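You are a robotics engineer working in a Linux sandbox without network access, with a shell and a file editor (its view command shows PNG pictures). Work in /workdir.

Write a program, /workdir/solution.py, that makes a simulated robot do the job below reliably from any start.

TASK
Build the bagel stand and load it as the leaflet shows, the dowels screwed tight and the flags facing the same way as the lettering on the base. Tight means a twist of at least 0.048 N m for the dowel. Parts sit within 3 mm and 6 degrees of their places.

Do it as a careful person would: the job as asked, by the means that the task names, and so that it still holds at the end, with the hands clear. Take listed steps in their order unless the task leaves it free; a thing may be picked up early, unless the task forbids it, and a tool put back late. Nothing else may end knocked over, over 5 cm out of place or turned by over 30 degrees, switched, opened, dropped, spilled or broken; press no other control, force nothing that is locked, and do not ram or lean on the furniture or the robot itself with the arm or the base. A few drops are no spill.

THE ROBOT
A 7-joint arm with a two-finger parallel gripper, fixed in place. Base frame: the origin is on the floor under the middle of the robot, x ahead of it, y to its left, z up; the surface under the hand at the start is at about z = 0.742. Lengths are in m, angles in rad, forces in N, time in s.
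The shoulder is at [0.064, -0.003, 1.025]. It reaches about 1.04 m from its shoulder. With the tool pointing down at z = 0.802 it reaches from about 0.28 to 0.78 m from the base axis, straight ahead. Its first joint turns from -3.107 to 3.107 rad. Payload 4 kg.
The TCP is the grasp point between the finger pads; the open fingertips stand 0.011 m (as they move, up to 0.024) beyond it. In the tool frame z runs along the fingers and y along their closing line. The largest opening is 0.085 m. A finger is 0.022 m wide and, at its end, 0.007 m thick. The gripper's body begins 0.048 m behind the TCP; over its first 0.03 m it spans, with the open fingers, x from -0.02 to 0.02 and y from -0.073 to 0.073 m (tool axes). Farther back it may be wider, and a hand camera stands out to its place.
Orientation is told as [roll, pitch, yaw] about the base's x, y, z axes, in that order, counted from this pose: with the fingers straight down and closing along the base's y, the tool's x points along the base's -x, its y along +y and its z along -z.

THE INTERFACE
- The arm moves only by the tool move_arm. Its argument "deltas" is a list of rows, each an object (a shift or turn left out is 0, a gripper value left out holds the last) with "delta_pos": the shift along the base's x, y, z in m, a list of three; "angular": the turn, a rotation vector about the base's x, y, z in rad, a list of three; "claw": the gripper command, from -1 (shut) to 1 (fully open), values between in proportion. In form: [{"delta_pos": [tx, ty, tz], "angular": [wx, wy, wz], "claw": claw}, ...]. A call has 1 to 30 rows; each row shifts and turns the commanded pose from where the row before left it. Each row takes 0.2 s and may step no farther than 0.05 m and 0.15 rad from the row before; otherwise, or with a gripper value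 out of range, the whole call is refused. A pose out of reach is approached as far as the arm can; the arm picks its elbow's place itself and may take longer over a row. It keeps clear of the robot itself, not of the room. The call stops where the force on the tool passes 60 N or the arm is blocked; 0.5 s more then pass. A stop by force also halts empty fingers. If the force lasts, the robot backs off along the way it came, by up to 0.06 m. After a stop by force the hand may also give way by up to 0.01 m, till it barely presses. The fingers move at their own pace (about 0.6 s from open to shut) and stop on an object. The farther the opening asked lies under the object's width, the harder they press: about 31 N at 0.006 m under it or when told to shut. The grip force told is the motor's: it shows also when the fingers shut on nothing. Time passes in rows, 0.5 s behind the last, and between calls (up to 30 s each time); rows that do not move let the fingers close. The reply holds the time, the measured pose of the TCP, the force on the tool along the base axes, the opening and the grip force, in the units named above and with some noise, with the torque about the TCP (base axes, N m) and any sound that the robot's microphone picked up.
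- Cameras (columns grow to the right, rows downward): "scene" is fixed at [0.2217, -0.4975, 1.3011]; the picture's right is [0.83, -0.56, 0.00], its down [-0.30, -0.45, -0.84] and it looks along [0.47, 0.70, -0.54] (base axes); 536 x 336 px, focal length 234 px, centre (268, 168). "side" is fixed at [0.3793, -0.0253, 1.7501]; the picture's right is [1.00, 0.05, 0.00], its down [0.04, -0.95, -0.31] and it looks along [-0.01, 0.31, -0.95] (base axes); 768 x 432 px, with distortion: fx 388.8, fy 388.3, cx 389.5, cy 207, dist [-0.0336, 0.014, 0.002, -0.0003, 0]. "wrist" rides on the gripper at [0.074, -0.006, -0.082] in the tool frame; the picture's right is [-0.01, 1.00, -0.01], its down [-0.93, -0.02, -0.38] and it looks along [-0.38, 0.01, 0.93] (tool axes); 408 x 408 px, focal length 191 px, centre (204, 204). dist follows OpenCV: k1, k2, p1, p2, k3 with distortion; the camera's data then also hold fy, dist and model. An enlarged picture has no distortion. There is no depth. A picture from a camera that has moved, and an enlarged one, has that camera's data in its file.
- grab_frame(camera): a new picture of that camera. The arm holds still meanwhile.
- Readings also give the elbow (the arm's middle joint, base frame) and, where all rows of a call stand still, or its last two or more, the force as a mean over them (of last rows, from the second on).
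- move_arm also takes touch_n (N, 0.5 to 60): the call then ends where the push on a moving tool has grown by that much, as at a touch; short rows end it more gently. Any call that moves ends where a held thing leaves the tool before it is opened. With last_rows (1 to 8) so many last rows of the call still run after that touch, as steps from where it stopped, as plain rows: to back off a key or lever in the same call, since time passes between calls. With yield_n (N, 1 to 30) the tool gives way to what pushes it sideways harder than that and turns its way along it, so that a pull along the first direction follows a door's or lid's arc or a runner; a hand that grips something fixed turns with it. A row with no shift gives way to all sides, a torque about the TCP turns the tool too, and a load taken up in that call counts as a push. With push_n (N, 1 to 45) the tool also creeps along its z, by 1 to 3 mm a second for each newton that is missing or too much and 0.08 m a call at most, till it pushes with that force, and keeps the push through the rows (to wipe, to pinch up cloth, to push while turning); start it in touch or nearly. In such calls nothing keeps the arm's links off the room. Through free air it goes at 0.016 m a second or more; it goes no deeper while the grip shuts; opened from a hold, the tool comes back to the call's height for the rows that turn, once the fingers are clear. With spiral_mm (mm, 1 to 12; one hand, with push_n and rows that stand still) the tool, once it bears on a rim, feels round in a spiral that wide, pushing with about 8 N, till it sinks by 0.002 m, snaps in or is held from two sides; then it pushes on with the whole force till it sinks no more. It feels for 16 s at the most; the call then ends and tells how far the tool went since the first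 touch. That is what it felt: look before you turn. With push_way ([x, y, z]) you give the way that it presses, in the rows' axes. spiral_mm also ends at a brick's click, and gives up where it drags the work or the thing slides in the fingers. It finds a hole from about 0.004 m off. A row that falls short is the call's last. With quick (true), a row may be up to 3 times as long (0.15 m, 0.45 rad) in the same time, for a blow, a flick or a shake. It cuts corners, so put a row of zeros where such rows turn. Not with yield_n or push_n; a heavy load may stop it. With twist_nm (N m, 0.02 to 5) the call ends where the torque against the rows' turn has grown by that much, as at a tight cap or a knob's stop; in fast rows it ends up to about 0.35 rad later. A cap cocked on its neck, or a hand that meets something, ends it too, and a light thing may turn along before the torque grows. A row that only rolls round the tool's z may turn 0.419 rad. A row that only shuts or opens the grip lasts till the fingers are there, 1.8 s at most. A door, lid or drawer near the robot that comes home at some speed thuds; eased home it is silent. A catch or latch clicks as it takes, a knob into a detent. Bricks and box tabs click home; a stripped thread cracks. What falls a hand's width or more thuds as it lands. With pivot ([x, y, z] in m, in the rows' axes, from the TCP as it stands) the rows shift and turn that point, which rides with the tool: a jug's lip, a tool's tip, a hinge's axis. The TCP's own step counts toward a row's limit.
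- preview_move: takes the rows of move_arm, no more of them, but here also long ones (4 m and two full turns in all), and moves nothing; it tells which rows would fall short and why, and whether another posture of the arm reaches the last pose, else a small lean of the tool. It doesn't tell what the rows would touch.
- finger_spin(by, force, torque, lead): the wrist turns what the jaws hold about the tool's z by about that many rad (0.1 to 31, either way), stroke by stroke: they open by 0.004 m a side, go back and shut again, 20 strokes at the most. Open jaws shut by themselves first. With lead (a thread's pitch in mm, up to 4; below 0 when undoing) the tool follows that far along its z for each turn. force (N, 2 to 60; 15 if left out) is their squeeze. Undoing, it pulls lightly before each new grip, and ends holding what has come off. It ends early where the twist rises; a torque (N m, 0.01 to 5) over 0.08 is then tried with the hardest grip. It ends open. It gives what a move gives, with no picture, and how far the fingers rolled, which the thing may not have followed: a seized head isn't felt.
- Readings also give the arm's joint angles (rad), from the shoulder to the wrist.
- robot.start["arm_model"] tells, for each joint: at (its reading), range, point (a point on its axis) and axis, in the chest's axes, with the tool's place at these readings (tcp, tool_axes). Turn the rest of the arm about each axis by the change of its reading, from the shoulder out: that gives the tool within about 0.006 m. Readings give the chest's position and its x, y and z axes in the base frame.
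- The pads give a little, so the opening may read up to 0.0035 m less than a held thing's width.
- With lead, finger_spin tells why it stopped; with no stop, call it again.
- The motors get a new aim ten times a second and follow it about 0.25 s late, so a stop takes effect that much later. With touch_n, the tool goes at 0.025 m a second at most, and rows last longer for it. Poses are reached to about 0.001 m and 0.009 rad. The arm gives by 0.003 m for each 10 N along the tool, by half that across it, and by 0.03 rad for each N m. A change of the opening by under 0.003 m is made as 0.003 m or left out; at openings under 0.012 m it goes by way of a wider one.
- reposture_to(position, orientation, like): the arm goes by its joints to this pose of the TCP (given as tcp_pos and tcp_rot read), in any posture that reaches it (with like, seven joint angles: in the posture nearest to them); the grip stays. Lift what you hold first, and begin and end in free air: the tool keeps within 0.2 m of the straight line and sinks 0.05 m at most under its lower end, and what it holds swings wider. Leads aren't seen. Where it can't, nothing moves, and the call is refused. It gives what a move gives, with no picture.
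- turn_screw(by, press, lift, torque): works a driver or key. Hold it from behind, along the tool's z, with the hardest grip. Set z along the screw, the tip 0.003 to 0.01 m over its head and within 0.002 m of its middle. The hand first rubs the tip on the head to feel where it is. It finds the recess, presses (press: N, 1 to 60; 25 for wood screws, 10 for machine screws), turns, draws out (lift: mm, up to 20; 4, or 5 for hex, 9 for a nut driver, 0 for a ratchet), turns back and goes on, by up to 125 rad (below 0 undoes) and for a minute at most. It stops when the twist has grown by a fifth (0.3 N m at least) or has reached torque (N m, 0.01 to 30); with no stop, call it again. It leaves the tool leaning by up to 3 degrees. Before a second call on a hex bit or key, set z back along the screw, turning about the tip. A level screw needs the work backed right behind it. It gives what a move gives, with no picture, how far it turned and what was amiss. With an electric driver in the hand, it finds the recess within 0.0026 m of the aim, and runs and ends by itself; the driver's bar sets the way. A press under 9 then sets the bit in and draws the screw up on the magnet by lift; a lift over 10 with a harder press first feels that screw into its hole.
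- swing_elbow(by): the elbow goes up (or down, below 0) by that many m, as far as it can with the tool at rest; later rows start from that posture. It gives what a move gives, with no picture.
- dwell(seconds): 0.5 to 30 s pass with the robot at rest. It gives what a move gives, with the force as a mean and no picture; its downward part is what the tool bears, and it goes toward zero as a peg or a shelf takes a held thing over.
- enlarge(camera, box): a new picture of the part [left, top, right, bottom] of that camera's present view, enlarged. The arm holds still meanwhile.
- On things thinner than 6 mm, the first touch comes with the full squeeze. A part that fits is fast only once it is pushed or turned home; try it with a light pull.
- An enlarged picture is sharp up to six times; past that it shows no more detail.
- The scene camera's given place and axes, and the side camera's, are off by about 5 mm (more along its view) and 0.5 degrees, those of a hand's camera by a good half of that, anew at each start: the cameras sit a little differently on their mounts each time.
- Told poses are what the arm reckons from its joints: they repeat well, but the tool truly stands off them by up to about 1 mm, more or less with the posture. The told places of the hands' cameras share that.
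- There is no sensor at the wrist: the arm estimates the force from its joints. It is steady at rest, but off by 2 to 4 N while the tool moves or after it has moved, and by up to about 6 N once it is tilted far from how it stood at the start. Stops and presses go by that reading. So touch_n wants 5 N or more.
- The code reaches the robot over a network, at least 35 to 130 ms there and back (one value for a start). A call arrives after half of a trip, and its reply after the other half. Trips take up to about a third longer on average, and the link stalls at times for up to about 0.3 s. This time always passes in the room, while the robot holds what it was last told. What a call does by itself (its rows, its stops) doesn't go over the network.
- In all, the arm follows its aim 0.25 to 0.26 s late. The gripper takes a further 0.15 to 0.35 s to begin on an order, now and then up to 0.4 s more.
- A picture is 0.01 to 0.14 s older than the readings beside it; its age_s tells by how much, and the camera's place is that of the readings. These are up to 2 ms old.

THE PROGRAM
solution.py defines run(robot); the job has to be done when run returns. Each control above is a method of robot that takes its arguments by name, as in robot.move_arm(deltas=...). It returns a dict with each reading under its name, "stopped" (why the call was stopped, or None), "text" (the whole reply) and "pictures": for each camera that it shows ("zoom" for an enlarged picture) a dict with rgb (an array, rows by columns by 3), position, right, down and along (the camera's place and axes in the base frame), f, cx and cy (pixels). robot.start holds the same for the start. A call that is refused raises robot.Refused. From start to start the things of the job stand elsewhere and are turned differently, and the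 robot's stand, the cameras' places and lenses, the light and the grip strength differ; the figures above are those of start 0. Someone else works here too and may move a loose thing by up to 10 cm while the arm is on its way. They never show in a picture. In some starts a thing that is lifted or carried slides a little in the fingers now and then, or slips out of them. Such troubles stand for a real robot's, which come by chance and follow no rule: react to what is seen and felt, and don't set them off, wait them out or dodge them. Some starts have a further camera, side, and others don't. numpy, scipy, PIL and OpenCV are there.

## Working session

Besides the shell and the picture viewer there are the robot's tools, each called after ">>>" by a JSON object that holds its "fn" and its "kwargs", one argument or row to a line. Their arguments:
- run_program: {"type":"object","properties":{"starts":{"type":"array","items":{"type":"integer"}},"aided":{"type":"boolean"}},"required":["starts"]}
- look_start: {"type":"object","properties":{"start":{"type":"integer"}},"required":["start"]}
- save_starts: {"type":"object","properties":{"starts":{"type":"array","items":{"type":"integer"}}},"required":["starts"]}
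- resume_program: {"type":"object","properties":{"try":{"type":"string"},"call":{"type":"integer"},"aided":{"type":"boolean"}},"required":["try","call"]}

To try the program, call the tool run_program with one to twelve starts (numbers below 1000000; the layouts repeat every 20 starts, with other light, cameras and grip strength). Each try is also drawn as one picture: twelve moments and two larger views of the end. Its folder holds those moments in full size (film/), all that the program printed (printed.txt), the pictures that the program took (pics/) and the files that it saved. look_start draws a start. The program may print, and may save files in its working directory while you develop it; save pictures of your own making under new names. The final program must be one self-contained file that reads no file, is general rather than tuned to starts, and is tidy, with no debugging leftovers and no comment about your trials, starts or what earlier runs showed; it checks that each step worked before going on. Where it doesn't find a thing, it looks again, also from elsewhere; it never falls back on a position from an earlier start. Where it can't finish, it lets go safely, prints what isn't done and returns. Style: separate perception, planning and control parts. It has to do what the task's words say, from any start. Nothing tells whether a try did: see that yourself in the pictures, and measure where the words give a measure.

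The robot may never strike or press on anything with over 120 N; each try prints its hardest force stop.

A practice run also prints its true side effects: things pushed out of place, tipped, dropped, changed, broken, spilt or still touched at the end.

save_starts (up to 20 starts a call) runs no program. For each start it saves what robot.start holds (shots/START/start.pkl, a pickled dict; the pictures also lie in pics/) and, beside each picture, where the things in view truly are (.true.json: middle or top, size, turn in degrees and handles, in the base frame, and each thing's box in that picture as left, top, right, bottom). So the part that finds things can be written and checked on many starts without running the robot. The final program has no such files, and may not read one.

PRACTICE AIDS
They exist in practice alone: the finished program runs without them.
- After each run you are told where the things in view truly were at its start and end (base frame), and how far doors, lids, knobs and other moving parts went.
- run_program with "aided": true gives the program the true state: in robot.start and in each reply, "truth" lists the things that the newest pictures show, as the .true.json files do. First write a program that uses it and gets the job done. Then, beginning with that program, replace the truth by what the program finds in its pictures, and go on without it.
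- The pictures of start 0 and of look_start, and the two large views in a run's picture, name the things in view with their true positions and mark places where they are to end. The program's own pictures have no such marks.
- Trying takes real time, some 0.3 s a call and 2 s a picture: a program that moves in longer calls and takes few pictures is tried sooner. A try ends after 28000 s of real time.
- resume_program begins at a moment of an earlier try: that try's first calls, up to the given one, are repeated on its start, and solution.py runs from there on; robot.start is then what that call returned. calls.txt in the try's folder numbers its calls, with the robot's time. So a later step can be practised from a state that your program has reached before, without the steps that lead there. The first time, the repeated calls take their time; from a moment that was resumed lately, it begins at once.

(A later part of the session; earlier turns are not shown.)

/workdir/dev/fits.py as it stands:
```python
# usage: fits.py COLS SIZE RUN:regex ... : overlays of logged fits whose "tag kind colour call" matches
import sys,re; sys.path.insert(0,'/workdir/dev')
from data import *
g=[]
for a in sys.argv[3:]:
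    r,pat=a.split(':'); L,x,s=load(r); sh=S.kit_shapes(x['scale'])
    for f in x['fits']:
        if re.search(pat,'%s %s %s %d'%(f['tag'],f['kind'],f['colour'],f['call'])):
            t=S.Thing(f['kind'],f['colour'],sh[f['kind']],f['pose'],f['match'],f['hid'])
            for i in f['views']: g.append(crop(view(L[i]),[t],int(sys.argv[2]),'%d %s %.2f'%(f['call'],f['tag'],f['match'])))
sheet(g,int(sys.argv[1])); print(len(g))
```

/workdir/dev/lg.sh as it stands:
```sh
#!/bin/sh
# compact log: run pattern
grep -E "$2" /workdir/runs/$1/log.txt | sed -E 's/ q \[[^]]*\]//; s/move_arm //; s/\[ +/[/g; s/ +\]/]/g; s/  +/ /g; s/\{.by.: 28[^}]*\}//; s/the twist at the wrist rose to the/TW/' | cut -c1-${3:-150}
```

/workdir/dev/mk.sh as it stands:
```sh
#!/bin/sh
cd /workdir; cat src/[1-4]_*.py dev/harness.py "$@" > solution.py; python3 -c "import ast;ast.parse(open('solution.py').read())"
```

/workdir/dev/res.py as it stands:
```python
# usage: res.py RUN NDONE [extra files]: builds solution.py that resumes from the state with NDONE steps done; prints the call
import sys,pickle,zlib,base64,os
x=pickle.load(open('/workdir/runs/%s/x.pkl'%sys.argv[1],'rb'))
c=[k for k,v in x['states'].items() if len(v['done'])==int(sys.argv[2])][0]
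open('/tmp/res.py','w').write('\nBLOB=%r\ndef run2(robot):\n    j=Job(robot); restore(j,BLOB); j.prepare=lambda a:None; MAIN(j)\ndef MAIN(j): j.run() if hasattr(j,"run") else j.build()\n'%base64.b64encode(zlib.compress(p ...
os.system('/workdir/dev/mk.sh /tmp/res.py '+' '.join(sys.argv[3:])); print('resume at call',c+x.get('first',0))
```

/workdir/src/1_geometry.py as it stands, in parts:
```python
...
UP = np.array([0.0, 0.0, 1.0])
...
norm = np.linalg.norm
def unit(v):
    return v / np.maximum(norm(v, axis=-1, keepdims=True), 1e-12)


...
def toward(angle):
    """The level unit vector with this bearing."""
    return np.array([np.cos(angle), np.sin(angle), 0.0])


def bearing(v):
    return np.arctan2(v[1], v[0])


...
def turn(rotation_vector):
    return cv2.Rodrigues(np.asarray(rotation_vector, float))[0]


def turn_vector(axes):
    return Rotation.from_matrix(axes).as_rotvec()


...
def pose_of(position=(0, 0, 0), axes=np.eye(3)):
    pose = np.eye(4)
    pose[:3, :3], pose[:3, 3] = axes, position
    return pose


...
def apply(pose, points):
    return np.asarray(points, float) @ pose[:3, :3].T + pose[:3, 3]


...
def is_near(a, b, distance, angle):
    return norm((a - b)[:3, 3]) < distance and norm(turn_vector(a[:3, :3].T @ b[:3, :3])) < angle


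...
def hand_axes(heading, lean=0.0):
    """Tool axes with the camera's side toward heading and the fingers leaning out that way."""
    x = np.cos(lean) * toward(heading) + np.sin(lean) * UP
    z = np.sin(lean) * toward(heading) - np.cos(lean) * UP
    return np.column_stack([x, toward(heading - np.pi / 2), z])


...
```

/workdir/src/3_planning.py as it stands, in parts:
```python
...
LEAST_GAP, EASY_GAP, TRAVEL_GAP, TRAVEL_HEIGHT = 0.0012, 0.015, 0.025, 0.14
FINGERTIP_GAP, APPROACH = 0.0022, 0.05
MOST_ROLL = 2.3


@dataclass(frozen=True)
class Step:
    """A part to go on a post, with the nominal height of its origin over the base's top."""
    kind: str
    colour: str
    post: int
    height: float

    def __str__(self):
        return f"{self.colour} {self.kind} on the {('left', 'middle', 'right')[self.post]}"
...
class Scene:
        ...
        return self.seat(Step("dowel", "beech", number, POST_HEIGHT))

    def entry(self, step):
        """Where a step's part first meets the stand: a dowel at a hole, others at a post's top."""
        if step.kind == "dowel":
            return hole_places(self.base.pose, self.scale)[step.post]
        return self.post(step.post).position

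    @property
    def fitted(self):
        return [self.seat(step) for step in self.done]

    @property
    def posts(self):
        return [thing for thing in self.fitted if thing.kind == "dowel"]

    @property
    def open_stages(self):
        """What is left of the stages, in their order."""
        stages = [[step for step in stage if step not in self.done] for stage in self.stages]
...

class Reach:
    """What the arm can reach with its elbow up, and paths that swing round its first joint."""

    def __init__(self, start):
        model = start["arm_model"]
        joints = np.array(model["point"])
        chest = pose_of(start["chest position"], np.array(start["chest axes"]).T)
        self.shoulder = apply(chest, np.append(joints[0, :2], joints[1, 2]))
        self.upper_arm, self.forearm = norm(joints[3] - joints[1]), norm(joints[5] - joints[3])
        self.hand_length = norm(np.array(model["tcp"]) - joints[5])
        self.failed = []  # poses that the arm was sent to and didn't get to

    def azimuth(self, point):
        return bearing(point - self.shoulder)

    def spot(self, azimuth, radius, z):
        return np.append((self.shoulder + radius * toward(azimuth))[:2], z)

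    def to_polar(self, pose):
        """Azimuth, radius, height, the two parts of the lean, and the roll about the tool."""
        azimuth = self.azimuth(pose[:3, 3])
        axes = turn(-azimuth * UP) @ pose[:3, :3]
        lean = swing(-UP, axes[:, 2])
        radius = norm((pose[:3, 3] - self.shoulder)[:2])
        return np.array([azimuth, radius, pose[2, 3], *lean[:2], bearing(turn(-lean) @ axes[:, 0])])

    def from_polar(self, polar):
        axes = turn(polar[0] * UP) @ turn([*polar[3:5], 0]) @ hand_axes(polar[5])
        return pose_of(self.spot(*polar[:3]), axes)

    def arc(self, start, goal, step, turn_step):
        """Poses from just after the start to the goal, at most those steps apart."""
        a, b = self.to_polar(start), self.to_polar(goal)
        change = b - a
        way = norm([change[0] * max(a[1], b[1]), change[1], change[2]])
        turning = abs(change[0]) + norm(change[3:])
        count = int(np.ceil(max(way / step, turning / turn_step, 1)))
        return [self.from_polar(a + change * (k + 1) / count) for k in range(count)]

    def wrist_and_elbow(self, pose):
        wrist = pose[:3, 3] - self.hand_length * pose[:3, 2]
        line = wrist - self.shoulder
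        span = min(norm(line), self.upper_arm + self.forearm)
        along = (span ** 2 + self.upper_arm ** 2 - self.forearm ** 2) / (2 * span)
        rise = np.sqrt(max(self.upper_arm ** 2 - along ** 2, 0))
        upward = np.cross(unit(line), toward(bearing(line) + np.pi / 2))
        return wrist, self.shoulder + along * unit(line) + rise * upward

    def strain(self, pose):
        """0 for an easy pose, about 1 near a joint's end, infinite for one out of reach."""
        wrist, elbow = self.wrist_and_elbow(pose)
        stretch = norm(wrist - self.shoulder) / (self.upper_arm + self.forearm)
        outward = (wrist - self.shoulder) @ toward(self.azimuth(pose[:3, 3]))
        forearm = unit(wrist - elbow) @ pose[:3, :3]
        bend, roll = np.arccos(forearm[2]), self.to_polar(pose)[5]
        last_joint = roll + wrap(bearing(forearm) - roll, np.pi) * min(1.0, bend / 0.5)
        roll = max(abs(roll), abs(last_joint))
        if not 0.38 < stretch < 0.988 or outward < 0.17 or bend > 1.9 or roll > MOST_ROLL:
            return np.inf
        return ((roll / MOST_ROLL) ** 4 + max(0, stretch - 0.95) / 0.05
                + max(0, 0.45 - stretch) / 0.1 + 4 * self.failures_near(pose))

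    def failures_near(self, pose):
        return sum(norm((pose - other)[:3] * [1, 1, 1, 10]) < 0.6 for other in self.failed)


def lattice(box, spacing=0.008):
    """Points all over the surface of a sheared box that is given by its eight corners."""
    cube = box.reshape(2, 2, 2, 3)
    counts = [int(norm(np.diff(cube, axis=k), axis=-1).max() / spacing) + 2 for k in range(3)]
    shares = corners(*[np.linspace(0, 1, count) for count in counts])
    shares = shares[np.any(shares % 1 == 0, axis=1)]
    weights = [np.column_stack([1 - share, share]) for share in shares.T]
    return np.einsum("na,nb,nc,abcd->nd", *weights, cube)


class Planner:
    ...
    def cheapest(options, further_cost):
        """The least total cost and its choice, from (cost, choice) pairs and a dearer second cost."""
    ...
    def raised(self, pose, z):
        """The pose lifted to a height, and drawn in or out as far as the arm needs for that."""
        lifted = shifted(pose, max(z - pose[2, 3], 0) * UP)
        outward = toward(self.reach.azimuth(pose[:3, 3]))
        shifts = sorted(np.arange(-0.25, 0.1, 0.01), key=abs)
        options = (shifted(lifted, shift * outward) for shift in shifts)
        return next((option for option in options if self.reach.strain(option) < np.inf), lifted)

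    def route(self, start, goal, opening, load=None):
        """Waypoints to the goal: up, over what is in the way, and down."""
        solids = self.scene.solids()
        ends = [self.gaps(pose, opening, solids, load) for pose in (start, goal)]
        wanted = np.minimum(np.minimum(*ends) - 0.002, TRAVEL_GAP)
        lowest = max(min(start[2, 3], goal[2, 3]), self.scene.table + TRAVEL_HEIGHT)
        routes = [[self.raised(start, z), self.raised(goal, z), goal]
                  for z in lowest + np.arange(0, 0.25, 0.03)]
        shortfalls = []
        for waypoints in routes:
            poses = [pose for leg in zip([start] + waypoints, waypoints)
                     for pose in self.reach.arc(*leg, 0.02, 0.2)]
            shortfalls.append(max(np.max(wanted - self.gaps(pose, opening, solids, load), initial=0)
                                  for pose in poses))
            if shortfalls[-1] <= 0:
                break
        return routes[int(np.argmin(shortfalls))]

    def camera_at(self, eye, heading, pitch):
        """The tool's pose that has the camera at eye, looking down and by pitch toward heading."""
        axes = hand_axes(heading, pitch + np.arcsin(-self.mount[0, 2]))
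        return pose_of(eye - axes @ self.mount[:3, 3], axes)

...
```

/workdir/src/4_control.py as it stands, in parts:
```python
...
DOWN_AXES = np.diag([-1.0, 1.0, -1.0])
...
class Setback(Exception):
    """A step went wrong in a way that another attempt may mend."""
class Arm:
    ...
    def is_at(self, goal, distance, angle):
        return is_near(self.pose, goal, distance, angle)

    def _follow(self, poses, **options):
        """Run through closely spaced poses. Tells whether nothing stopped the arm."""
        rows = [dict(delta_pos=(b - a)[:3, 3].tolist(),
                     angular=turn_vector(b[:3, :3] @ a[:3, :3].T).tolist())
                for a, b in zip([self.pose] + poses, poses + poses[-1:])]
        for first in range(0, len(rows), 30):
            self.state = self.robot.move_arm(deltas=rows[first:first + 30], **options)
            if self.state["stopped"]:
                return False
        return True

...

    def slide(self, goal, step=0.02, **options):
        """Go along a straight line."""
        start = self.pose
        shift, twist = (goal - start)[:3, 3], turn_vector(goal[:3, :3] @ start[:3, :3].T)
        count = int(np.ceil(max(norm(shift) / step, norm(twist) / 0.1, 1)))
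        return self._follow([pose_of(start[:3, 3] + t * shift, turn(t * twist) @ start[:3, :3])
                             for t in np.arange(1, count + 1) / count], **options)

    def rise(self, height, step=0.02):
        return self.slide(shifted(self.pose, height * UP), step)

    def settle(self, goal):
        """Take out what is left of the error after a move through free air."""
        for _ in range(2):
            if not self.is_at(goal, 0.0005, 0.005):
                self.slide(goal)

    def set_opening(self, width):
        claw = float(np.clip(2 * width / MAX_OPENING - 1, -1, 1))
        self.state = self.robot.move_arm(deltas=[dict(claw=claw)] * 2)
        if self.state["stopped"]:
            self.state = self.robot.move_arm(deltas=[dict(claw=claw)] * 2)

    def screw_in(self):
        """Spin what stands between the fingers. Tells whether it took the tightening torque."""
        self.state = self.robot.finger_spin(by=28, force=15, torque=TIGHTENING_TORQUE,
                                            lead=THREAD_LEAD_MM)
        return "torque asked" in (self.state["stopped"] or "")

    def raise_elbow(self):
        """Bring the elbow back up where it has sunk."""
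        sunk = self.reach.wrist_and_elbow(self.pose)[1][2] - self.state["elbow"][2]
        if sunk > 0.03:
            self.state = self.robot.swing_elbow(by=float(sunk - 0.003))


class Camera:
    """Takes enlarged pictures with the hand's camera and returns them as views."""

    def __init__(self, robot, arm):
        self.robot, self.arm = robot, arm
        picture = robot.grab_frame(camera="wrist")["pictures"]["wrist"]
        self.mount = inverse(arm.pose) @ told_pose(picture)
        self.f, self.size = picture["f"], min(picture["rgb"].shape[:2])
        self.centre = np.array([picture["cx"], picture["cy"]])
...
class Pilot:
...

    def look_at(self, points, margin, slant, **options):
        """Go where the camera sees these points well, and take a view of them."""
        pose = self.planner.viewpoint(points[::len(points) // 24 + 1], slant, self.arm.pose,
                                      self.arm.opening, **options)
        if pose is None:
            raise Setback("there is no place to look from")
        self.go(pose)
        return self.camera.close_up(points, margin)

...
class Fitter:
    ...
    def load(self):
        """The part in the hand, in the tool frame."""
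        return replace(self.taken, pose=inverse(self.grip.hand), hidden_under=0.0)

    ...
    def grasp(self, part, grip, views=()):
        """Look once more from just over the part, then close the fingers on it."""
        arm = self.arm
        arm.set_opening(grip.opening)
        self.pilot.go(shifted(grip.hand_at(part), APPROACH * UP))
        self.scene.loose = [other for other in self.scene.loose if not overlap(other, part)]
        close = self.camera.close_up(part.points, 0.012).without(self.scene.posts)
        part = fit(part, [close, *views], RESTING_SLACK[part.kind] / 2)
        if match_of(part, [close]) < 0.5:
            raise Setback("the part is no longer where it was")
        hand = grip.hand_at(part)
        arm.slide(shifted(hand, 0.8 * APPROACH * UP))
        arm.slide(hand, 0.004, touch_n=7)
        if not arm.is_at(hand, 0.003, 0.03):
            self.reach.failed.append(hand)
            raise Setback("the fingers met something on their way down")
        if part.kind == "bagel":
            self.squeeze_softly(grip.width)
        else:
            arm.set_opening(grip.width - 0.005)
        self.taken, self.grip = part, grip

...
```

```bash
cd /workdir && grep -vE 'NOTE| pic |squeeze_softly|fit find' runs/031_start19/log.txt | sed -E 's/move_arm //; s/\[ +/[/g; s/ +\]/]/g; s/  +/ /g; s/ F \[[^]]*\]//; s/ op [0-9. ]*N//; s/\[.out of reach.*/SHORT/; s/([0-9]\.[0-9]{3})[0-9]+/\1/g' | awk -F'[][]' '$2>=66 && $2<=135' | cut -c1-150
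```

```text
[66] let_go 2 t914 [0.365 0.520 0.826] q [1.2 0.7 0. 1.9 1.7 0.3 -2.1] 
[67] thread_on 7 t916 [0.365 0.520 0.938] q [1. 0.5 -0.2 1.8 1.1 0.5 -1.4] 
[68] inspect 8 t918 [0.220 0.461 0.948] q [1.7 0.4 0. 2.2 1.6 0.7 -2.4] 
[70] inspect 19 t923 [0.434 0.372 0.948] q [-0.3 0.7 -1.1 2.1 2.7 -0.1 -1.8] 
[71] swing_elbow inspect 0 {'by': 0.056} t926 [0.433 0.372 0.947] q [0.1 0.5 -0.4 2.1 1.7 -0.5 -0.9] 
[72] fit inspect bagel golden m 0.97 d [-0.6 0.7 0.3] rot [1.1 -0.2 -0.] [0.367 0.522 0.811]
[72] STATE saved 10
[73] choose 10 t929 [0.287 0.392 0.966] q [1. 0.3 0.1 1.8 2.8 -0.9 -2.2] 
[74] CHOSE brown bagel on the middle [0.195 0.447 0.743] m 1.00 lean 0.80 w 0.058 op 0.072 skew 0.0
[75] grasp 2 t932 [0.287 0.392 0.966] q [1. 0.3 0.1 1.8 2.8 -0.9 -2.2] 
[76] grasp 22 t934 [0.247 0.398 0.933] q [1.8 0.3 0.7 2. 3. -0.6 -3.] SHORT
[77] grasp 12 t937 [0.246 0.398 0.932] q [1.8 0.3 0.7 2. 3. -0.6 -2.] 
[78] grasp 23 t939 [0.247 0.398 0.932] q [1.8 0.3 0.7 2. 3.1 -0.6 -3.] SHORT
[79] survey 12 t941 [0.247 0.398 0.933] q [1.8 0.3 0.7 2. 3.1 -0.6 -2.5] SHORT
[80] survey 19 t946 [0.510 0.173 1.103] q [1.1 0.5 1.3 1.3 2.6 -1.6 -2.7] 
[81] swing_elbow survey 0 {'by': 0.037} t948 [0.511 0.172 1.103] q [0.8 0.4 0.7 1.3 2.9 -1.5 -2.9] 
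[84] survey 11 t950 [0.510 0.173 1.103] q [0.8 0.4 0.7 1.3 2.9 -1.5 -2.] 
[85] survey 17 t954 [0.588 0.374 1.044] q [1.2 0.7 1.1 1.3 2.3 -1.1 -2.6] 
[86] swing_elbow survey 0 {'by': 0.039} t956 [0.588 0.373 1.045] q [0.9 0.5 0.5 1.3 2.8 -0.9 -2.9] 
[89] survey 11 t959 [0.588 0.373 1.045] q [0.9 0.5 0.6 1.3 2.8 -0.9 -2.] 
[90] survey 21 t964 [0.285 0.607 1.045] q [1.7 0.6 0.8 1.3 2.5 -1. -2.7] 
[93] survey 9 t966 [0.285 0.607 1.045] q [1.6 0.6 0.7 1.3 2.7 -0.9 -2.1] 
[94] survey 15 t970 [0.11 0.479 1.101] q [1.7 0.3 0.4 1.3 3. -1.4 -3.] 
[97] survey 12 t974 [0.109 0.480 1.101] q [1.7 0.3 0.3 1.3 3. -1.4 -2.] 
[98] survey 18 t978 [0.354 0.383 1.103] q [1.6 0.5 1.3 1.3 2.6 -1.5 -2.7] 
[99] swing_elbow survey 0 {'by': 0.031} t979 [0.355 0.384 1.103] q [1.4 0.4 0.7 1.3 2.9 -1.5 -2.9] 
[101] fit track_base base wood m 0.98 d [-1. -0.3 0.] rot [0. 0. -0.2] [0.400 0.439 0.761]
[101] LOOSE [('brown', 1.0), ('lime', 1.0), ('lime', 1.0), ('red', 0.98), ('green', 0.98), ('yellow', 0.92), ('golden', 0.85)]
[102] choose 11 t989 [0.354 0.383 1.102] q [1.4 0.4 0.8 1.3 2.9 -1.5 -2.] 
[103] choose 15 t992 [0.243 0.375 0.985] q [1.9 0.6 1.3 1.7 2.6 -1.4 -2.5] 
[104] swing_elbow choose 0 {'by': 0.051} t993 [0.244 0.375 0.986] q [1.9 0.6 1.3 1.7 2.6 -1.4 -2.5] SHORT
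[105] CHOSE brown bagel on the middle [0.195 0.447 0.743] m 1.00 lean 0.00 w 0.058 op 0.072 skew 0.0
[106] grasp 2 t996 [0.244 0.375 0.986] q [1.9 0.6 1.3 1.7 2.6 -1.4 -2.5] 
[107] grasp 14 t998 [0.215 0.421 0.914] q [2. 0.8 1.3 1.7 2.4 -1.3 -3.1] SHORT
[108] swing_elbow grasp 0 {'by': 0.073} t999 [0.215 0.421 0.915] q [2. 0.8 1.3 1.7 2.4 -1.3 -3.1] SHORT
[109] grasp 12 t1002 [0.216 0.421 0.914] q [1.9 0.7 1.1 1.7 2.5 -1.2 -2.1] 
[110] grasp 16 t1004 [0.215 0.421 0.915] q [2. 0.8 1.3 1.7 2.4 -1.3 -3.1] SHORT
[111] swing_elbow grasp 0 {'by': 0.074} t1005 [0.215 0.421 0.915] q [2. 0.8 1.3 1.7 2.4 -1.3 -3.1] SHORT
[112] put_back 4 t1006 [0.215 0.421 0.919] q [2. 0.8 1.3 1.7 2.4 -1.3 -3.1] SHORT
[113] survey 12 t1009 [0.215 0.421 0.919] q [1.9 0.7 1.1 1.7 2.5 -1.2 -2.1] 
[114] survey 23 t1014 [0.480 0.238 1.103] q [1.3 0.6 1.4 1.3 2.5 -1.6 -2.6] 
[115] swing_elbow survey 0 {'by': 0.051} t1016 [0.479 0.239 1.103] q [1. 0.4 0.7 1.3 2.9 -1.4 -2.9] 
[116] survey 11 t1019 [0.480 0.239 1.103] q [1. 0.4 0.7 1.3 2.9 -1.5 -2.] 
[117] survey 10 t1021 [0.479 0.239 1.102] q [1.2 0.5 1.1 1.3 2.7 -1.5 -2.8] 
[120] survey 9 t1024 [0.479 0.238 1.102] q [1.1 0.4 1. 1.3 2.7 -1.5 -2.] 
[121] survey 15 t1027 [0.527 0.448 1.044] q [1.4 0.7 1.1 1.3 2.3 -1.1 -2.6] 
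[122] swing_elbow survey 0 {'by': 0.043} t1029 [0.527 0.448 1.044] q [1.1 0.5 0.5 1.3 2.8 -0.9 -2.9] 
[125] survey 10 t1032 [0.527 0.448 1.044] q [1.1 0.5 0.5 1.3 2.8 -0.9 -2.] 
[126] survey 21 t1037 [0.191 0.634 1.045] q [1.8 0.6 0.9 1.3 2.5 -1. -2.7] 
[129] survey 9 t1039 [0.191 0.634 1.045] q [1.8 0.6 0.7 1.3 2.6 -1. -2.1] 
[130] survey 15 t1041 [0.188 0.631 1.046] q [1.9 0.6 0.9 1.3 2.5 -1. -2.7] SHORT
[131] survey 8 t1043 [0.188 0.630 1.046] q [1.9 0.6 1. 1.3 2.4 -1.1 -2.] 
[132] survey 15 t1045 [0.180 0.625 1.049] q [1.9 0.6 1. 1.3 2.4 -1.1 -2.7] SHORT
[133] swing_elbow survey 0 {'by': 0.033} t1046 [0.180 0.625 1.049] q [1.9 0.6 1. 1.3 2.4 -1.1 -2.7] SHORT
[134] survey 8 t1048 [0.180 0.625 1.049] q [1.9 0.6 1. 1.3 2.4 -1.1 -2.] 
[135] survey 30 t1055 [0.531 0.103 1.103] q [1. 0.6 1.4 1.3 2.5 -1.6 -2.6] 
```

```bash
cd /workdir && python3 -c "
import pickle,numpy as np
np.set_printoptions(precision=4,suppress=True)
for s in (0,):
  d=pickle.load(open('shots/%d/start.pkl'%s,'rb')); m=d['arm_model']
  for k in m: print(k,np.array(m[k]).tolist())
  print(d['joint angles'],d['tcp_pos'],d['tcp_rot'])
for s in (1,7,19): d=pickle.load(open('shots/%d/start.pkl'%s,'rb')); print(d['arm_model']['at'],d['joint angles'])
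"
```

```text
at [0.89099, 0.27437, -0.03438, 1.50604, 0.00977, 1.36171, 2.21552]
range [[-3.05433, 3.05433], [-2.19911, 2.19911], [-3.05433, 3.05433], [0.03491, 2.53073], [-3.05433, 3.05433], [-2.04204, 2.04204], [-3.05433, 3.05433]]
point [[0.06, 0.0, -0.1284], [0.0642, -0.0034, 0.0], [0.105, 0.0369, 0.2025], [0.1357, 0.0851, 0.4051], [0.2532, 0.2519, 0.3618], [0.3153, 0.3348, 0.3398], [0.3151, 0.3349, 0.1723]]
axis [[0.0, 0.0, 1.0], [-0.7777, 0.6286, 0.0], [-0.1703, -0.2108, -0.9626], [-0.7981, 0.6025, 0.0093], [-0.5878, -0.7818, 0.208], [-0.7993, 0.6009, -0.0003], [0.0, 0.0005, 1.0]]
slides [False, False, False, False, False, False, False]
tcp [0.3151, 0.3348, 0.0303]
tool_axes [[-1.0, -0.0001, 0.0], [-0.0001, 1.0, -0.0005], [0.0, -0.0005, -1.0]]
[0.892, 0.274, -0.035, 1.506, 0.01, 1.361, 2.215] [0.315, 0.3349, 1.055] [0.0, 0.0, 0.0]
[0.39759, 0.47037, -0.29199, 1.29887, 0.13265, 1.39155, 2.45934] [0.398, 0.471, -0.291, 1.299, 0.133, 1.391, 2.459]
[1.60134, 0.37036, -0.02653, 1.41773, 0.00977, 1.35368, 1.51407] [1.602, 0.37, -0.026, 1.417, 0.01, 1.354, 1.513]
[-0.59027, 0.43145, -1.12521, 1.56608, 0.39357, 1.39417, 2.57209] [-0.59, 0.431, -1.126, 1.566, 0.393, 1.395, 2.573]
```

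```bash
cd /workdir && python3 - <<'E'
p='/workdir/src/3_planning.py'; s=open(p).read()
a=s.index('class Reach:'); b=s.index('def lattice(')
s=s[:a]+'''class Reach:
    """The arm's kinematics: what it can reach with its elbow up, and in which posture."""

    def __init__(self, start):
        model = start["arm_model"]
        chest = pose_of(start["chest position"], np.array(start["chest axes"]).T)
        self.readings, self.ranges = np.array(model["at"]), np.array(model["range"])
        self.joints = joints = apply(chest, model["point"])
        self.joint_axes = np.array(model["axis"]) @ chest[:3, :3].T
        self.tool = chest @ pose_of(model["tcp"], np.array(model["tool_axes"]).T)
        self.shoulder = np.append(joints[0, :2], joints[1, 2])
        self.upper_arm, self.forearm = norm(joints[3] - joints[1]), norm(joints[5] - joints[3])
        self.hand_length = norm(self.tool[:3, 3] - joints[5])
        self.failed = []  # poses that the arm was sent to and didn't get to

    def azimuth(self, point):
        return bearing(point - self.shoulder)

    def spot(self, azimuth, radius, z):
        return np.append((self.shoulder + radius * toward(azimuth))[:2], z)

    def tool_pose(self, posture):
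        pose = np.eye(4)
        for point, axis, angle in zip(self.joints, self.joint_axes, posture - self.readings):
            axes = turn(angle * axis)
            pose = pose @ pose_of(point - axes @ point, axes)
        return pose @ self.tool

    def wrist_and_elbow(self, pose):
        wrist = pose[:3, 3] - self.hand_length * pose[:3, 2]
        line = wrist - self.shoulder
        span = min(norm(line), self.upper_arm + self.forearm)
        along = (span ** 2 + self.upper_arm ** 2 - self.forearm ** 2) / (2 * span)
        rise = np.sqrt(max(self.upper_arm ** 2 - along ** 2, 0))
        slope = np.arctan2(line[2], norm(line[:2]))
        upward = np.cos(slope) * UP - np.sin(slope) * toward(bearing(line))
        return wrist, self.shoulder + along * unit(line) + rise * upward

    def posture(self, pose, like=np.zeros(7)):
        """Joint angles for a pose. Of the two ways to bend the wrist, the one more like that."""
        wrist, elbow = self.wrist_and_elbow(pose)
        first = self.azimuth(wrist)
        upper, fore = [np.pi / 2 - np.arctan2(link[2], link @ toward(first))
                       for link in (elbow - self.shoulder, wrist - elbow)]
        hand = (turn(first * UP) @ turn([0, fore, 0])).T @ pose[:3, :3]
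        options = [np.array([first, upper, 0, fore - upper, -bearing(way * hand[:, 2]),
                             way * np.arccos(np.clip(hand[2, 2], -1, 1)), bearing(way * hand[2])])
                   for way in (1, -1)]
        return min(options, key=lambda option: norm((option - like)[[4, 6]]))

    def strain(self, pose):
        """0 for an easy pose, about 1 near a joint's end, infinite for one out of reach."""
        wrist = pose[:3, 3] - self.hand_length * pose[:3, 2] - self.shoulder
        stretch = norm(wrist) / (self.upper_arm + self.forearm)
        if not 0.39 < stretch < 0.988 or wrist @ toward(self.azimuth(pose[:3, 3])) < 0.17:
            return np.inf
        use = np.max(np.abs(self.posture(pose) / self.ranges[:, 1])[4:] / MOST_WRIST_USE)
        if use > 1:
            return np.inf
        failures = sum(norm((pose - other)[:3] * [1, 1, 1, 10]) < 0.6 for other in self.failed)
        return (use ** 4 + max(0, stretch - 0.95) / 0.05 + max(0, 0.46 - stretch) / 0.1
                + 4 * failures)


def line_between(start, goal, step, turn_step):
    """Poses from just after the start to the goal, at most those steps apart."""
    shift, twist = (goal - start)[:3, 3], turn_vector(goal[:3, :3] @ start[:3, :3].T)
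    count = int(np.ceil(max(norm(shift) / step, norm(twist) / turn_step, 1)))
    return [pose_of(start[:3, 3] + t * shift, turn(t * twist) @ start[:3, :3])
            for t in np.arange(1, count + 1) / count]


def postures_between(start, goal, step):
    count = int(np.ceil(max(np.abs(goal - start).max() / step, 1)))
    return np.linspace(start, goal, count + 1)[1:]


'''+s[b:]
s=s.replace("MOST_ROLL = 2.3","MOST_WRIST_USE = np.array([0.8, 0.93, 0.78])")
open(p,'w').write(s)
E
cat > /tmp/e.py <<'E'
def MAIN(j):
    r=j.robot; A=j.pilot.arm; R=j.pilot.reach; rng=np.random.default_rng(1)
    A.rise(0.12); n=0
    while n<14:
        az=j.scout.ahead+rng.uniform(-.6,.6)
        p=pose_of(R.spot(az,rng.uniform(.38,.55),rng.uniform(1.0,1.08)),hand_axes(az+rng.uniform(-2.5,2.5),rng.uniform(0,.8)))
        if R.strain(p)==np.inf: continue
        n+=1; q=R.posture(p); q0=np.array(A.state['joint angles']); t=A.state['clock']
        P=[R.tool_pose(x)[:3,3] for x in np.linspace(q0,q,21)]; dev=norm(np.array(P)-np.linspace(P[0],P[-1],21),axis=1).max(); sink=min(P[0][2],P[-1][2])-np.min(P,0)[2]
        try: A.state=r.reposture_to(position=p[:3,3].tolist(),orientation=Rotation.from_matrix(p[:3,:3]@DOWN_AXES).as_euler('xyz').tolist(),like=q.tolist())
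        except r.Refused as e: print('REF',str(e)[:150],'dev %.2f %.2f'%(dev,sink)); continue
        print(q.round(1),'dq %.2f dev %.2f %.2f t %.1f'%(abs(q-q0).max(),dev,sink,A.state['clock']-t),'qerr %.2f'%abs(A.state['joint angles']-q).max(),'fk %.0f'%(norm((R.tool_pose(q)-p)[:3,3])*1e3),'err %.1f'%(norm((A.pose-p)[:3,3])*1e3),A.state['stopped'] or '')
    print([k for k in A.state])
E
python3 dev/res.py 031_start19 10 /tmp/e.py; tail -3 runs/031_start19/calls.txt;  sed -n '350p' runs/031_start19/calls.txt
```

```text
resume at call 72
516 1242.4 s move_arm
517 1246.4 s move_arm
518 1248.3 s swing_elbow
350 926.2 s enlarge
```

>>> {"fn": "resume_program", "kwargs": {
  "try": "020_start19",
  "call": 278
}}

```text
start 19: the program ran to its end; ended at 897 s after 16 calls; force stops 0; side effects: none; picture: runs/032_start19/film.png
truly, at the start (base frame, m): collar middle [0.274, 0.373, 0.74], turned 70.0 degrees; plain mini bagel middle [0.494, 0.033, 0.743], turned -2.0 degrees; plain mini bagel middle [0.197, 0.545, 0.743], turned -143.0 degrees; plain mini bagel middle [0.452, 0.147, 0.743], turned -59.0 degrees; plain flag middle [0.583, 0.415, 0.758], turned 58.0 degrees; collar middle [0.098, 0.459, 0.74], turned 88.0 degrees; cocoa mini bagel middle [0.336, 0.209, 0.743], turned -51.0 degrees; cocoa mini bagel middle [0.195, 0.448, 0.743], turned -6.0 degrees; green tea flag middle [0.575, 0.307, 0.758], turned -147.0 degrees; collar middle [0.553, 0.133, 0.74], turned 1.0 degrees; green tea mini bagel middle [0.521, 0.446, 0.743], turned -155.0 degrees; green tea mini bagel middle [0.547, 0.25, 0.743], turned -111.0 degrees; green tea mini bagel middle [0.117, 0.639, 0.743], turned 53.0 degrees; cocoa flag middle [0.658, 0.267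, 0.758], turned -37.0 degrees; dowel middle [0.228, 0.678, 0.81], turned -117.0 degrees; dowel middle [0.271, 0.656, 0.81], turned -117.0 degrees
truly, at the end (base frame, m): collar middle [0.368, 0.522, 0.769], turned 1.0 degrees; plain mini bagel middle [0.494, 0.033, 0.743], turned -2.0 degrees; plain mini bagel middle [0.197, 0.545, 0.743], turned -143.0 degrees; plain mini bagel middle [0.367, 0.523, 0.788], turned -99.0 degrees; plain flag middle [0.583, 0.415, 0.758], turned 58.0 degrees; collar middle [0.4, 0.44, 0.769], turned 82.0 degrees; cocoa mini bagel middle [0.399, 0.441, 0.788], turned -119.0 degrees; cocoa mini bagel middle [0.195, 0.448, 0.743], turned -6.0 degrees; green tea flag middle [0.575, 0.307, 0.758], turned -147.0 degrees; collar middle [0.433, 0.359, 0.769], turned 66.0 degrees; green tea mini bagel middle [0.521, 0.446, 0.743], turned -155.0 degrees; green tea mini bagel middle [0.547, 0.25, 0.743], turned -111.0 degrees; green tea mini bagel middle [0.117, 0.639, 0.743], turned 53.0 degrees; cocoa flag middle [0.658, 0.267, 0.758], turned -37.0 degrees; dowel middle [0.433, 0.358, 0.822], turned 51.0 degrees; dowel middle [0.4, 0.44, 0.822], turned 39.0 degrees
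[ 0.8  0.7  0.   0.9 -0.2  1.7  2.3] dq 3.26 dev 0.02 0.00 t 10.2 qerr 0.05 fk 1 err 0.3 
[ 0.8  0.5  0.   1.2 -0.   1.4  0.3] dq 2.07 dev 0.00 0.00 t 6.7 qerr 0.02 fk 1 err 0.4 
[ 1.1  0.4  0.   1.4 -0.3  1.3  1.7] dq 1.42 dev 0.01 0.00 t 4.8 qerr 0.01 fk 1 err 0.4 
[ 1.   0.2  0.   1.6  0.2  1.3 -1.7] dq 3.37 dev 0.01 0.00 t 10.4 qerr 0.03 fk 1 err 0.4 
[ 1.6  0.6  0.   1.3  0.6  1.6 -2.2] dq 0.55 dev 0.01 0.00 t 2.3 qerr 0.04 fk 1 err 0.7 
[ 0.6  0.3  0.   1.7 -0.5  1.3  1.9] dq 4.09 dev 0.06 0.03 t 12.5 qerr 0.05 fk 1 err 0.6 
[ 1.4  0.2  0.   1.7  0.   1.2 -0.2] dq 2.11 dev 0.01 0.01 t 6.8 qerr 0.07 fk 1 err 0.5 
[ 1.5  0.5  0.   1.4  0.7  1.3 -1.8] dq 1.58 dev 0.01 0.01 t 5.2 qerr 0.03 fk 1 err 0.5 
[ 1.3  0.6  0.   1.2  0.6  1.7 -2.1] dq 0.40 dev 0.01 0.00 t 1.9 qerr 0.02 fk 1 err 0.6 
[ 1.   0.5  0.   1.3 -0.2  1.4  1.6] dq 3.77 dev 0.03 0.01 t 11.6 qerr 0.04 fk 1 err 0.5 
[ 0.2  0.7  0.   0.9 -0.3  1.7  2. ] dq 0.80 dev 0.04 0.00 t 2.9 qerr 0.01 fk 1 err 0.4 
[ 0.1  0.1  0.   1.9 -0.7  1.2  1.9] dq 0.98 dev 0.01 0.00 t 3.2 qerr 0.01 fk 1 err 0.2 
[ 0.2  0.4  0.   1.6 -0.7  1.5  2.2] dq 0.33 dev 0.00 0.00 t 1.8 qerr 0.07 fk 1 err 0.6 
[ 0.7  0.1  0.   1.8  0.3  0.9 -0.7] dq 2.86 dev 0.06 0.04 t 8.9 qerr 0.02 fk 1 err 0.2 
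['stopped', 'text', 'clock', 'tcp_pos', 'tcp_rot', 'force', 'ft_torque', 'opening', 'finger_force', 'joint angles', 'elbow', 'chest position', 'chest axes', 'pictures']
done 10 cpu 0
```

```bash
cd /workdir && python3 - <<'E'
p='/workdir/src/3_planning.py'; s=open(p).read()
a=s.index('    def route('); b=s.index('    def camera_at(')
s=s[:a]+'''    def routes(self, start, posture, goal, z):
        """Ways to the goal at a height: directly, and with the hand hanging upright halfway."""
        reach = self.reach
        lifted, over = self.raised(start, z), self.raised(goal, z)
        first = posture if is_near(start, lifted, 0.003, 1) else reach.posture(lifted, posture)
        last = reach.posture(over, reach.posture(goal))
        yield Route(lifted, [first, last], over)
        middle = (lifted + over)[:3, 3] / 2
        halfway = pose_of(middle, hand_axes(reach.azimuth(middle) + (first + last)[6] / 2))
        yield Route(lifted, [first, reach.posture(self.raised(halfway, z)), last], over)

    def route(self, start, posture, goal, opening, load=None):
        """The lowest way to the goal that keeps clear of things, and neither dips nor strays."""
        solids = self.scene.solids()
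        ends = [self.gaps(pose, opening, solids, load) for pose in (start, goal)]
        wanted = np.minimum(np.minimum(*ends) - 0.002, TRAVEL_GAP)
        lowest = self.scene.table + np.clip(min(start[2, 3], goal[2, 3]) - self.scene.table,
                                            TRAVEL_HEIGHT, 0.22)

        def shortfall(route):
            swing = [self.reach.tool_pose(posture) for leg in itertools.pairwise(route.postures)
                     for posture in postures_between(*leg, 0.06)]
            places = np.array([route.lifted, *swing])[:, :3, 3]
            radii = norm((places - self.reach.shoulder)[:, :2], axis=1)
            astray = max(0, radii.max() - radii[[0, -1]].max() - 0.03,
                         lowest - 0.02 - places[:, 2].min())
            poses = (line_between(start, route.lifted, 0.02, 1) + swing
                     + line_between(route.over, goal, 0.02, 1))
            gaps = np.min([self.gaps(pose, opening, solids, load) for pose in poses], axis=0)
            return 20 * astray + 200 * np.max(wanted - gaps, initial=0)

        return self.cheapest([(rise + 0.1 * len(route.postures), route)
                              for rise in np.arange(0, 0.25, 0.03)
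                              for route in self.routes(start, posture, goal, lowest + rise)],
                             shortfall)[1]

'''+s[b:]
s=s.replace('''def postures_between(start, goal, step):
    count = int(np.ceil(max(np.abs(goal - start).max() / step, 1)))
''','''def postures_between(start, goal, step):
    """Postures from just after the start to the goal. The last joint takes longer steps."""
    count = int(np.ceil(max(*np.abs(goal - start) / step / [1, 1, 1, 1, 1, 1, 4], 1)))
''')
s=s.replace('''def line_between(''','''@dataclass
class Route:
    """A way through free air: straight up, by the joints through some postures, straight down."""
    lifted: np.ndarray
    postures: list
    over: np.ndarray


def line_between(''')
s=s.replace("            swing = [","            swung = [").replace("[route.lifted, *swing]","[route.lifted, *swung]").replace("0.02, 1) + swing","0.02, 1) + swung")
open(p,'w').write(s)

p='/workdir/src/4_control.py'; s=open(p).read()
a=s.index('    def _follow('); b=s.index('    def rise(')
s=s[:a]+'''    def slide(self, goal, step=0.02, **options):
        """Go along a straight line. Tells whether nothing stopped the arm."""
        poses = [self.pose, *line_between(self.pose, goal, step, 0.1), goal]
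        rows = [dict(delta_pos=(b - a)[:3, 3].tolist(),
                     angular=turn_vector(b[:3, :3] @ a[:3, :3].T).tolist())
                for a, b in itertools.pairwise(poses)]
        for first in range(0, len(rows), 30):
            self.state = self.robot.move_arm(deltas=rows[first:first + 30], **options)
            if self.state["stopped"]:
                return False
        return True

    def swing(self, postures):
        """Go by the joints through these postures. Tells whether nothing stopped the arm."""
        for leg in itertools.pairwise([self.posture, *postures]):
            for posture in postures_between(*leg, 1.2):
                pose = self.reach.tool_pose(posture)
                angles = Rotation.from_matrix(pose[:3, :3] @ DOWN_AXES).as_euler("xyz")
                self.state = self.robot.reposture_to(
                    position=pose[:3, 3].tolist(), orientation=angles.tolist(),
                    like=posture.tolist())
                if self.state["stopped"]:
                    return False
        return True

    def travel(self, route, goal):
        return ((self.is_at(route.lifted, 0.003, 1) or self.slide(route.lifted, 0.03))
                and self.swing(route.postures[1:])
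                and (self.is_at(goal, 0.003, 0.02) or self.slide(goal, 0.03)))

'''+s[b:]
a=s.index('    def raise_elbow('); b=s.index('class Camera')
s=s[:a].rstrip()+'\n\n\n'+s[b:]
s=s.replace('''    @property
    def force(self):
        return np.array(self.state.get("mean force", self.state["force"]))
''','''    @property
    def posture(self):
        return np.array(self.state["joint angles"])
''')
a=s.index('        for _ in range(2):\n            if not self.arm.travel'); b=s.index('    def look_at(')
s=s[:a]+'''        arm = self.arm
        if not arm.travel(self.planner.route(arm.pose, arm.posture, goal, arm.opening, load), goal):
            raise Setback(f"the arm stopped on its way ({arm.state['stopped']})")
        if not arm.is_at(goal, 0.004, 0.03):
            self.reach.failed.append(goal)
            raise Setback("a pose is out of reach")

'''+s[b:]
open(p,'w').write(s)
E
python3 dev/res.py 020_start19 8
```

```text
resume at call 278
```

>>> {"fn": "resume_program", "kwargs": {
  "try": "020_start19",
  "call": 278
}}

```text
start 19: the program ran to its end; ended at 1354 s after 317 calls; force stops 0; side effects: none; picture: runs/033_start19/film.png
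truly, at the start (base frame, m): collar middle [0.274, 0.373, 0.74], turned 70.0 degrees; plain mini bagel middle [0.494, 0.033, 0.743], turned -2.0 degrees; plain mini bagel middle [0.197, 0.545, 0.743], turned -143.0 degrees; plain mini bagel middle [0.452, 0.147, 0.743], turned -59.0 degrees; plain flag middle [0.583, 0.415, 0.758], turned 58.0 degrees; collar middle [0.098, 0.459, 0.74], turned 88.0 degrees; cocoa mini bagel middle [0.336, 0.209, 0.743], turned -51.0 degrees; cocoa mini bagel middle [0.195, 0.448, 0.743], turned -6.0 degrees; green tea flag middle [0.575, 0.307, 0.758], turned -147.0 degrees; collar middle [0.553, 0.133, 0.74], turned 1.0 degrees; green tea mini bagel middle [0.521, 0.446, 0.743], turned -155.0 degrees; green tea mini bagel middle [0.547, 0.25, 0.743], turned -111.0 degrees; green tea mini bagel middle [0.117, 0.639, 0.743], turned 53.0 degrees; cocoa flag middle [0.658, 0.267, 0.758], turned -37.0 degrees; dowel middle [0.228, 0.678, 0.81], turned -117.0 degrees; dowel middle [0.271, 0.656, 0.81], turned -117.0 degrees
truly, at the end (base frame, m): collar middle [0.368, 0.522, 0.769], turned 1.0 degrees; plain mini bagel middle [0.369, 0.523, 0.811], turned 64.0 degrees; plain mini bagel middle [0.369, 0.523, 0.833], turned -149.0 degrees; plain mini bagel middle [0.367, 0.523, 0.788], turned -99.0 degrees; plain flag middle [0.368, 0.522, 0.901], turned 112.0 degrees; collar middle [0.4, 0.44, 0.769], turned 82.0 degrees; cocoa mini bagel middle [0.399, 0.441, 0.788], turned -119.0 degrees; cocoa mini bagel middle [0.401, 0.441, 0.811], turned 1.0 degrees; green tea flag middle [0.4, 0.44, 0.901], turned -68.0 degrees; collar middle [0.433, 0.358, 0.769], turned 66.0 degrees; green tea mini bagel middle [0.433, 0.358, 0.833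], turned -73.0 degrees; green tea mini bagel middle [0.433, 0.36, 0.788], turned -88.0 degrees; green tea mini bagel middle [0.433, 0.359, 0.811], turned 31.0 degrees; cocoa flag middle [0.433, 0.359, 0.901], turned 112.0 degrees; dowel middle [0.4, 0.44, 0.822], turned 39.0 degrees; dowel middle [0.368, 0.522, 0.822], turned 38.0 degrees
The stand is built and loaded.
done 17 cpu 25
```

View /workdir/runs/033_start19/film.png

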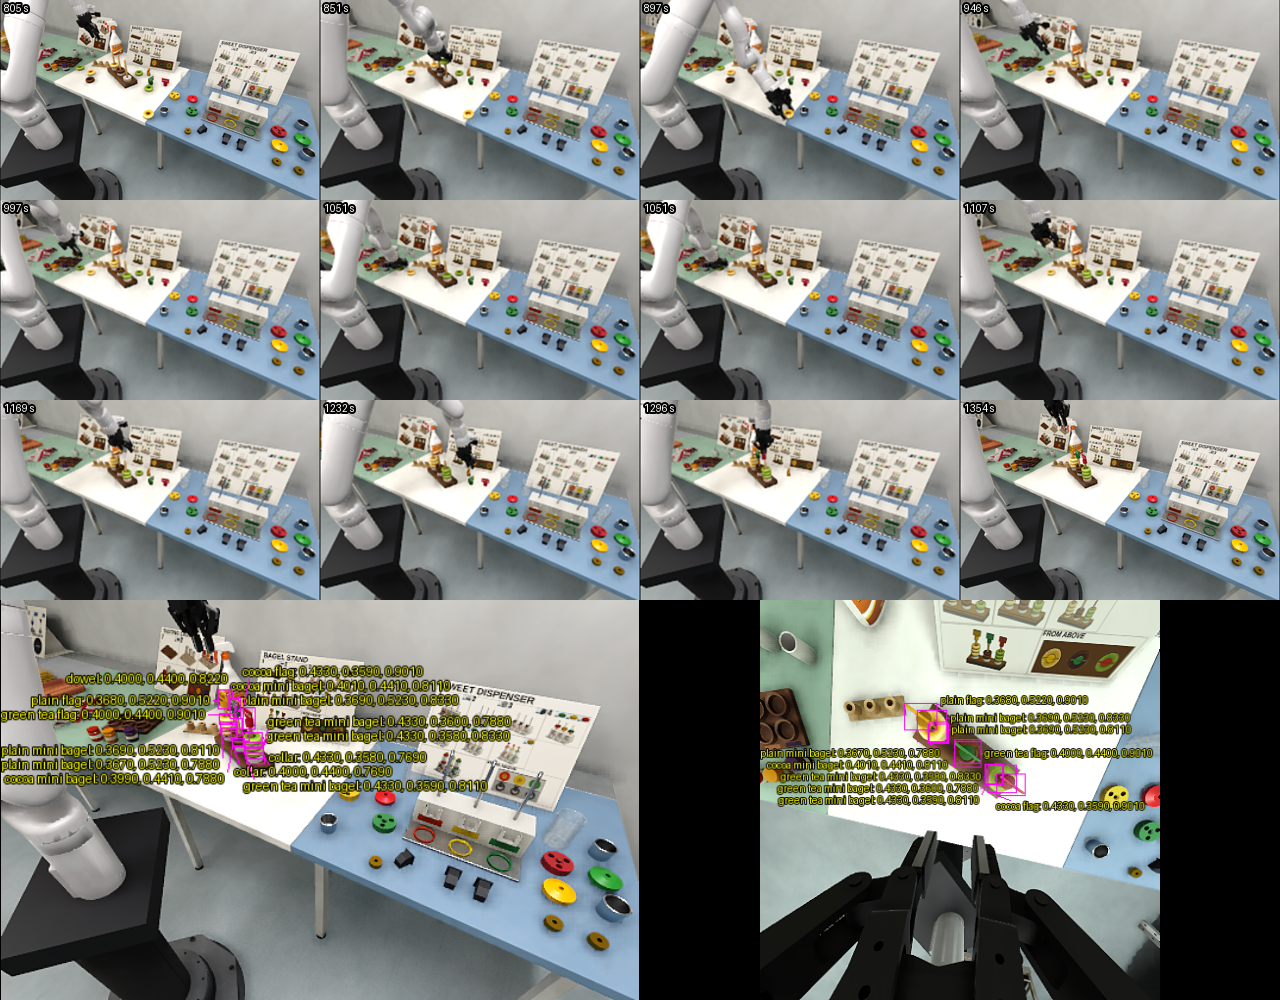

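```bash
cd /workdir && dev/lg.sh 033_start19 'CHOSE|SOFT|fit (insp|meas)' 100 | sed -E 's/\[0\.[0-9]+ 0\.[0-9]+ 0\.[0-9]+\]//' | tail -42; python3 dev/fits.py 6 200 '033_start19:flag'
```

```text
[108] fit measure_load bagel brown m 1.00 d [0.5 -0.1 -0.3] rot [-0.1 0.1 -0.] 
[110] fit measure_load bagel brown m 1.00 d [-0.4 -0.5 0.2] rot [-0.1 0.3 0.] 
[125] fit inspect bagel brown m 1.00 d [-0.5 0.3 -0.2] rot [-1.4 0.9 0.] 
[127] CHOSE lime bagel on the right  m 1.00 lean 0.65 w 0.058 op 0.072 skew 0.
[151] SOFT 0.0544 1.3
[156] fit measure_load bagel lime m 0.95 d [-0.1 -0.3 0.3] rot [-0.2 0.1 -0.] 
[158] fit measure_load bagel lime m 1.00 d [0.3 0.2 -0.4] rot [-0.1 0.1 0.] 
[169] fit inspect bagel lime m 1.00 d [-0.8 0.7 -0.2] rot [-0.3 0.7 -0.] 
[171] CHOSE golden bagel on the left  m 1.00 lean 0.30 w 0.058 op 0.072 skew 0
[195] SOFT 0.0544 1.7
[199] fit measure_load bagel golden m 1.00 d [-0.1 0.1 0.2] rot [-0. 0. 0.] 
[201] fit measure_load bagel golden m 1.00 d [0.4 -0.5 -0.2] rot [-0.1 0.1 0.] 
[211] fit inspect bagel golden m 0.86 d  rot [-0.3 -0.1 0.] [0.369 0.5222 0.8333]
[213] CHOSE lime bagel on the right  m 1.00 lean 0.30 w 0.058 op 0.072 skew 0.
[226] SOFT 0.0568 1.2
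[231] fit measure_load bagel lime m 1.00 d [0.3 -0.6 -0.5] rot [-0.2 0.2 0.] 
[233] fit measure_load bagel lime m 1.00 d [0. 0.3 -0.2] rot [-0.1 0.1 0.] 
[244] fit inspect bagel lime m 1.00 d [-0.5 -1. -0.1] rot [0.7 1.4 0.] 
[246] CHOSE green flag on the middle  m 0.97 lean 0.30 w 0.004 op 0.030 skew 0
[257] fit measure_load flag green m 0.43 d [0.4 -0.5 0.2] rot [0.4 0.2 -0.2] 
[257] fit measure_load flag green m 0.43 d [0.5 -0.6 0.] rot [0.7 0.3 -0.2] 
[257] fit measure_load flag green m 0.43 d [0.5 -0.6 0.1] rot [0.7 0.3 -0.2] 
[259] fit measure_load flag green m 0.41 d [-0.2 0.2 -0.1] rot [0.2 0.1 -0.] 
[259] fit measure_load flag green m 0.41 d [-0.2 0.1 -0.2] rot [0.2 0.1 -0.1] 
[259] fit measure_load flag green m 0.41 d [-0.2 0.1 -0.2] rot [0.2 0.1 -0.1] 
[268] fit inspect flag green m 0.95 d [-1.2 -0.8 -0.1] rot [0.2 -0.6 0.6] 
[270] CHOSE red flag on the right  m 0.94 lean 0.30 w 0.004 op 0.030 skew 0.0
[281] fit measure_load flag red m 0.56 d [0.5 -1. -0.1] rot [0.2 0.1 -0.4] 
[281] fit measure_load flag red m 0.56 d [0.5 -1.1 -0.2] rot [0.3 0.1 -0.4] 
[281] fit measure_load flag red m 0.56 d [0.5 -1.1 -0.3] rot [0.3 0.1 -0.4] 
[283] fit measure_load flag red m 0.60 d [-0.5 -0.2 -0.5] rot  [0.4323 0.3578 0.9214]
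[283] fit measure_load flag red m 0.56 d [-0.5 -0.3 -0.6] rot  [0.4323 0.3578 0.9213]
[283] fit measure_load flag red m 0.60 d [-0.5 -0.3 -0.7] rot  [0.4323 0.3578 0.9212]
[292] fit inspect flag red m 0.98 d [-1. 0.2 -0.9] rot [0.6 -0.3 0.7] 
[294] CHOSE yellow flag on the left  m 0.90 lean 0.30 w 0.004 op 0.030 skew 0.
[305] fit measure_load flag yellow m 0.63 d [0.5 -0.6 -0.5] rot [0.2 0.1 -0.3] [0.3812 0.4881 0.9596
[305] fit measure_load flag yellow m 0.63 d [0.6 -0.7 -0.7] rot [0.5 0.2 -0.2] 
[305] fit measure_load flag yellow m 0.55 d [0.3 0.5 7.2] rot [1.6 0.7 -0.1] 
[307] fit measure_load flag yellow m 0.69 d [-0.3 0.2 -0.2] rot [0.3 0.1 0.] 
[307] fit measure_load flag yellow m 0.69 d [-0.3 0.2 -0.3] rot  [0.3678 0.5217 0.9213]
[307] fit measure_load flag yellow m 0.69 d [-0.3 0.1 -0.4] rot  [0.3678 0.5217 0.9212]
[316] fit inspect flag yellow m 0.96 d [-0.1 0.2 -0.6] rot [0.2 0. 0.5] 
27
```

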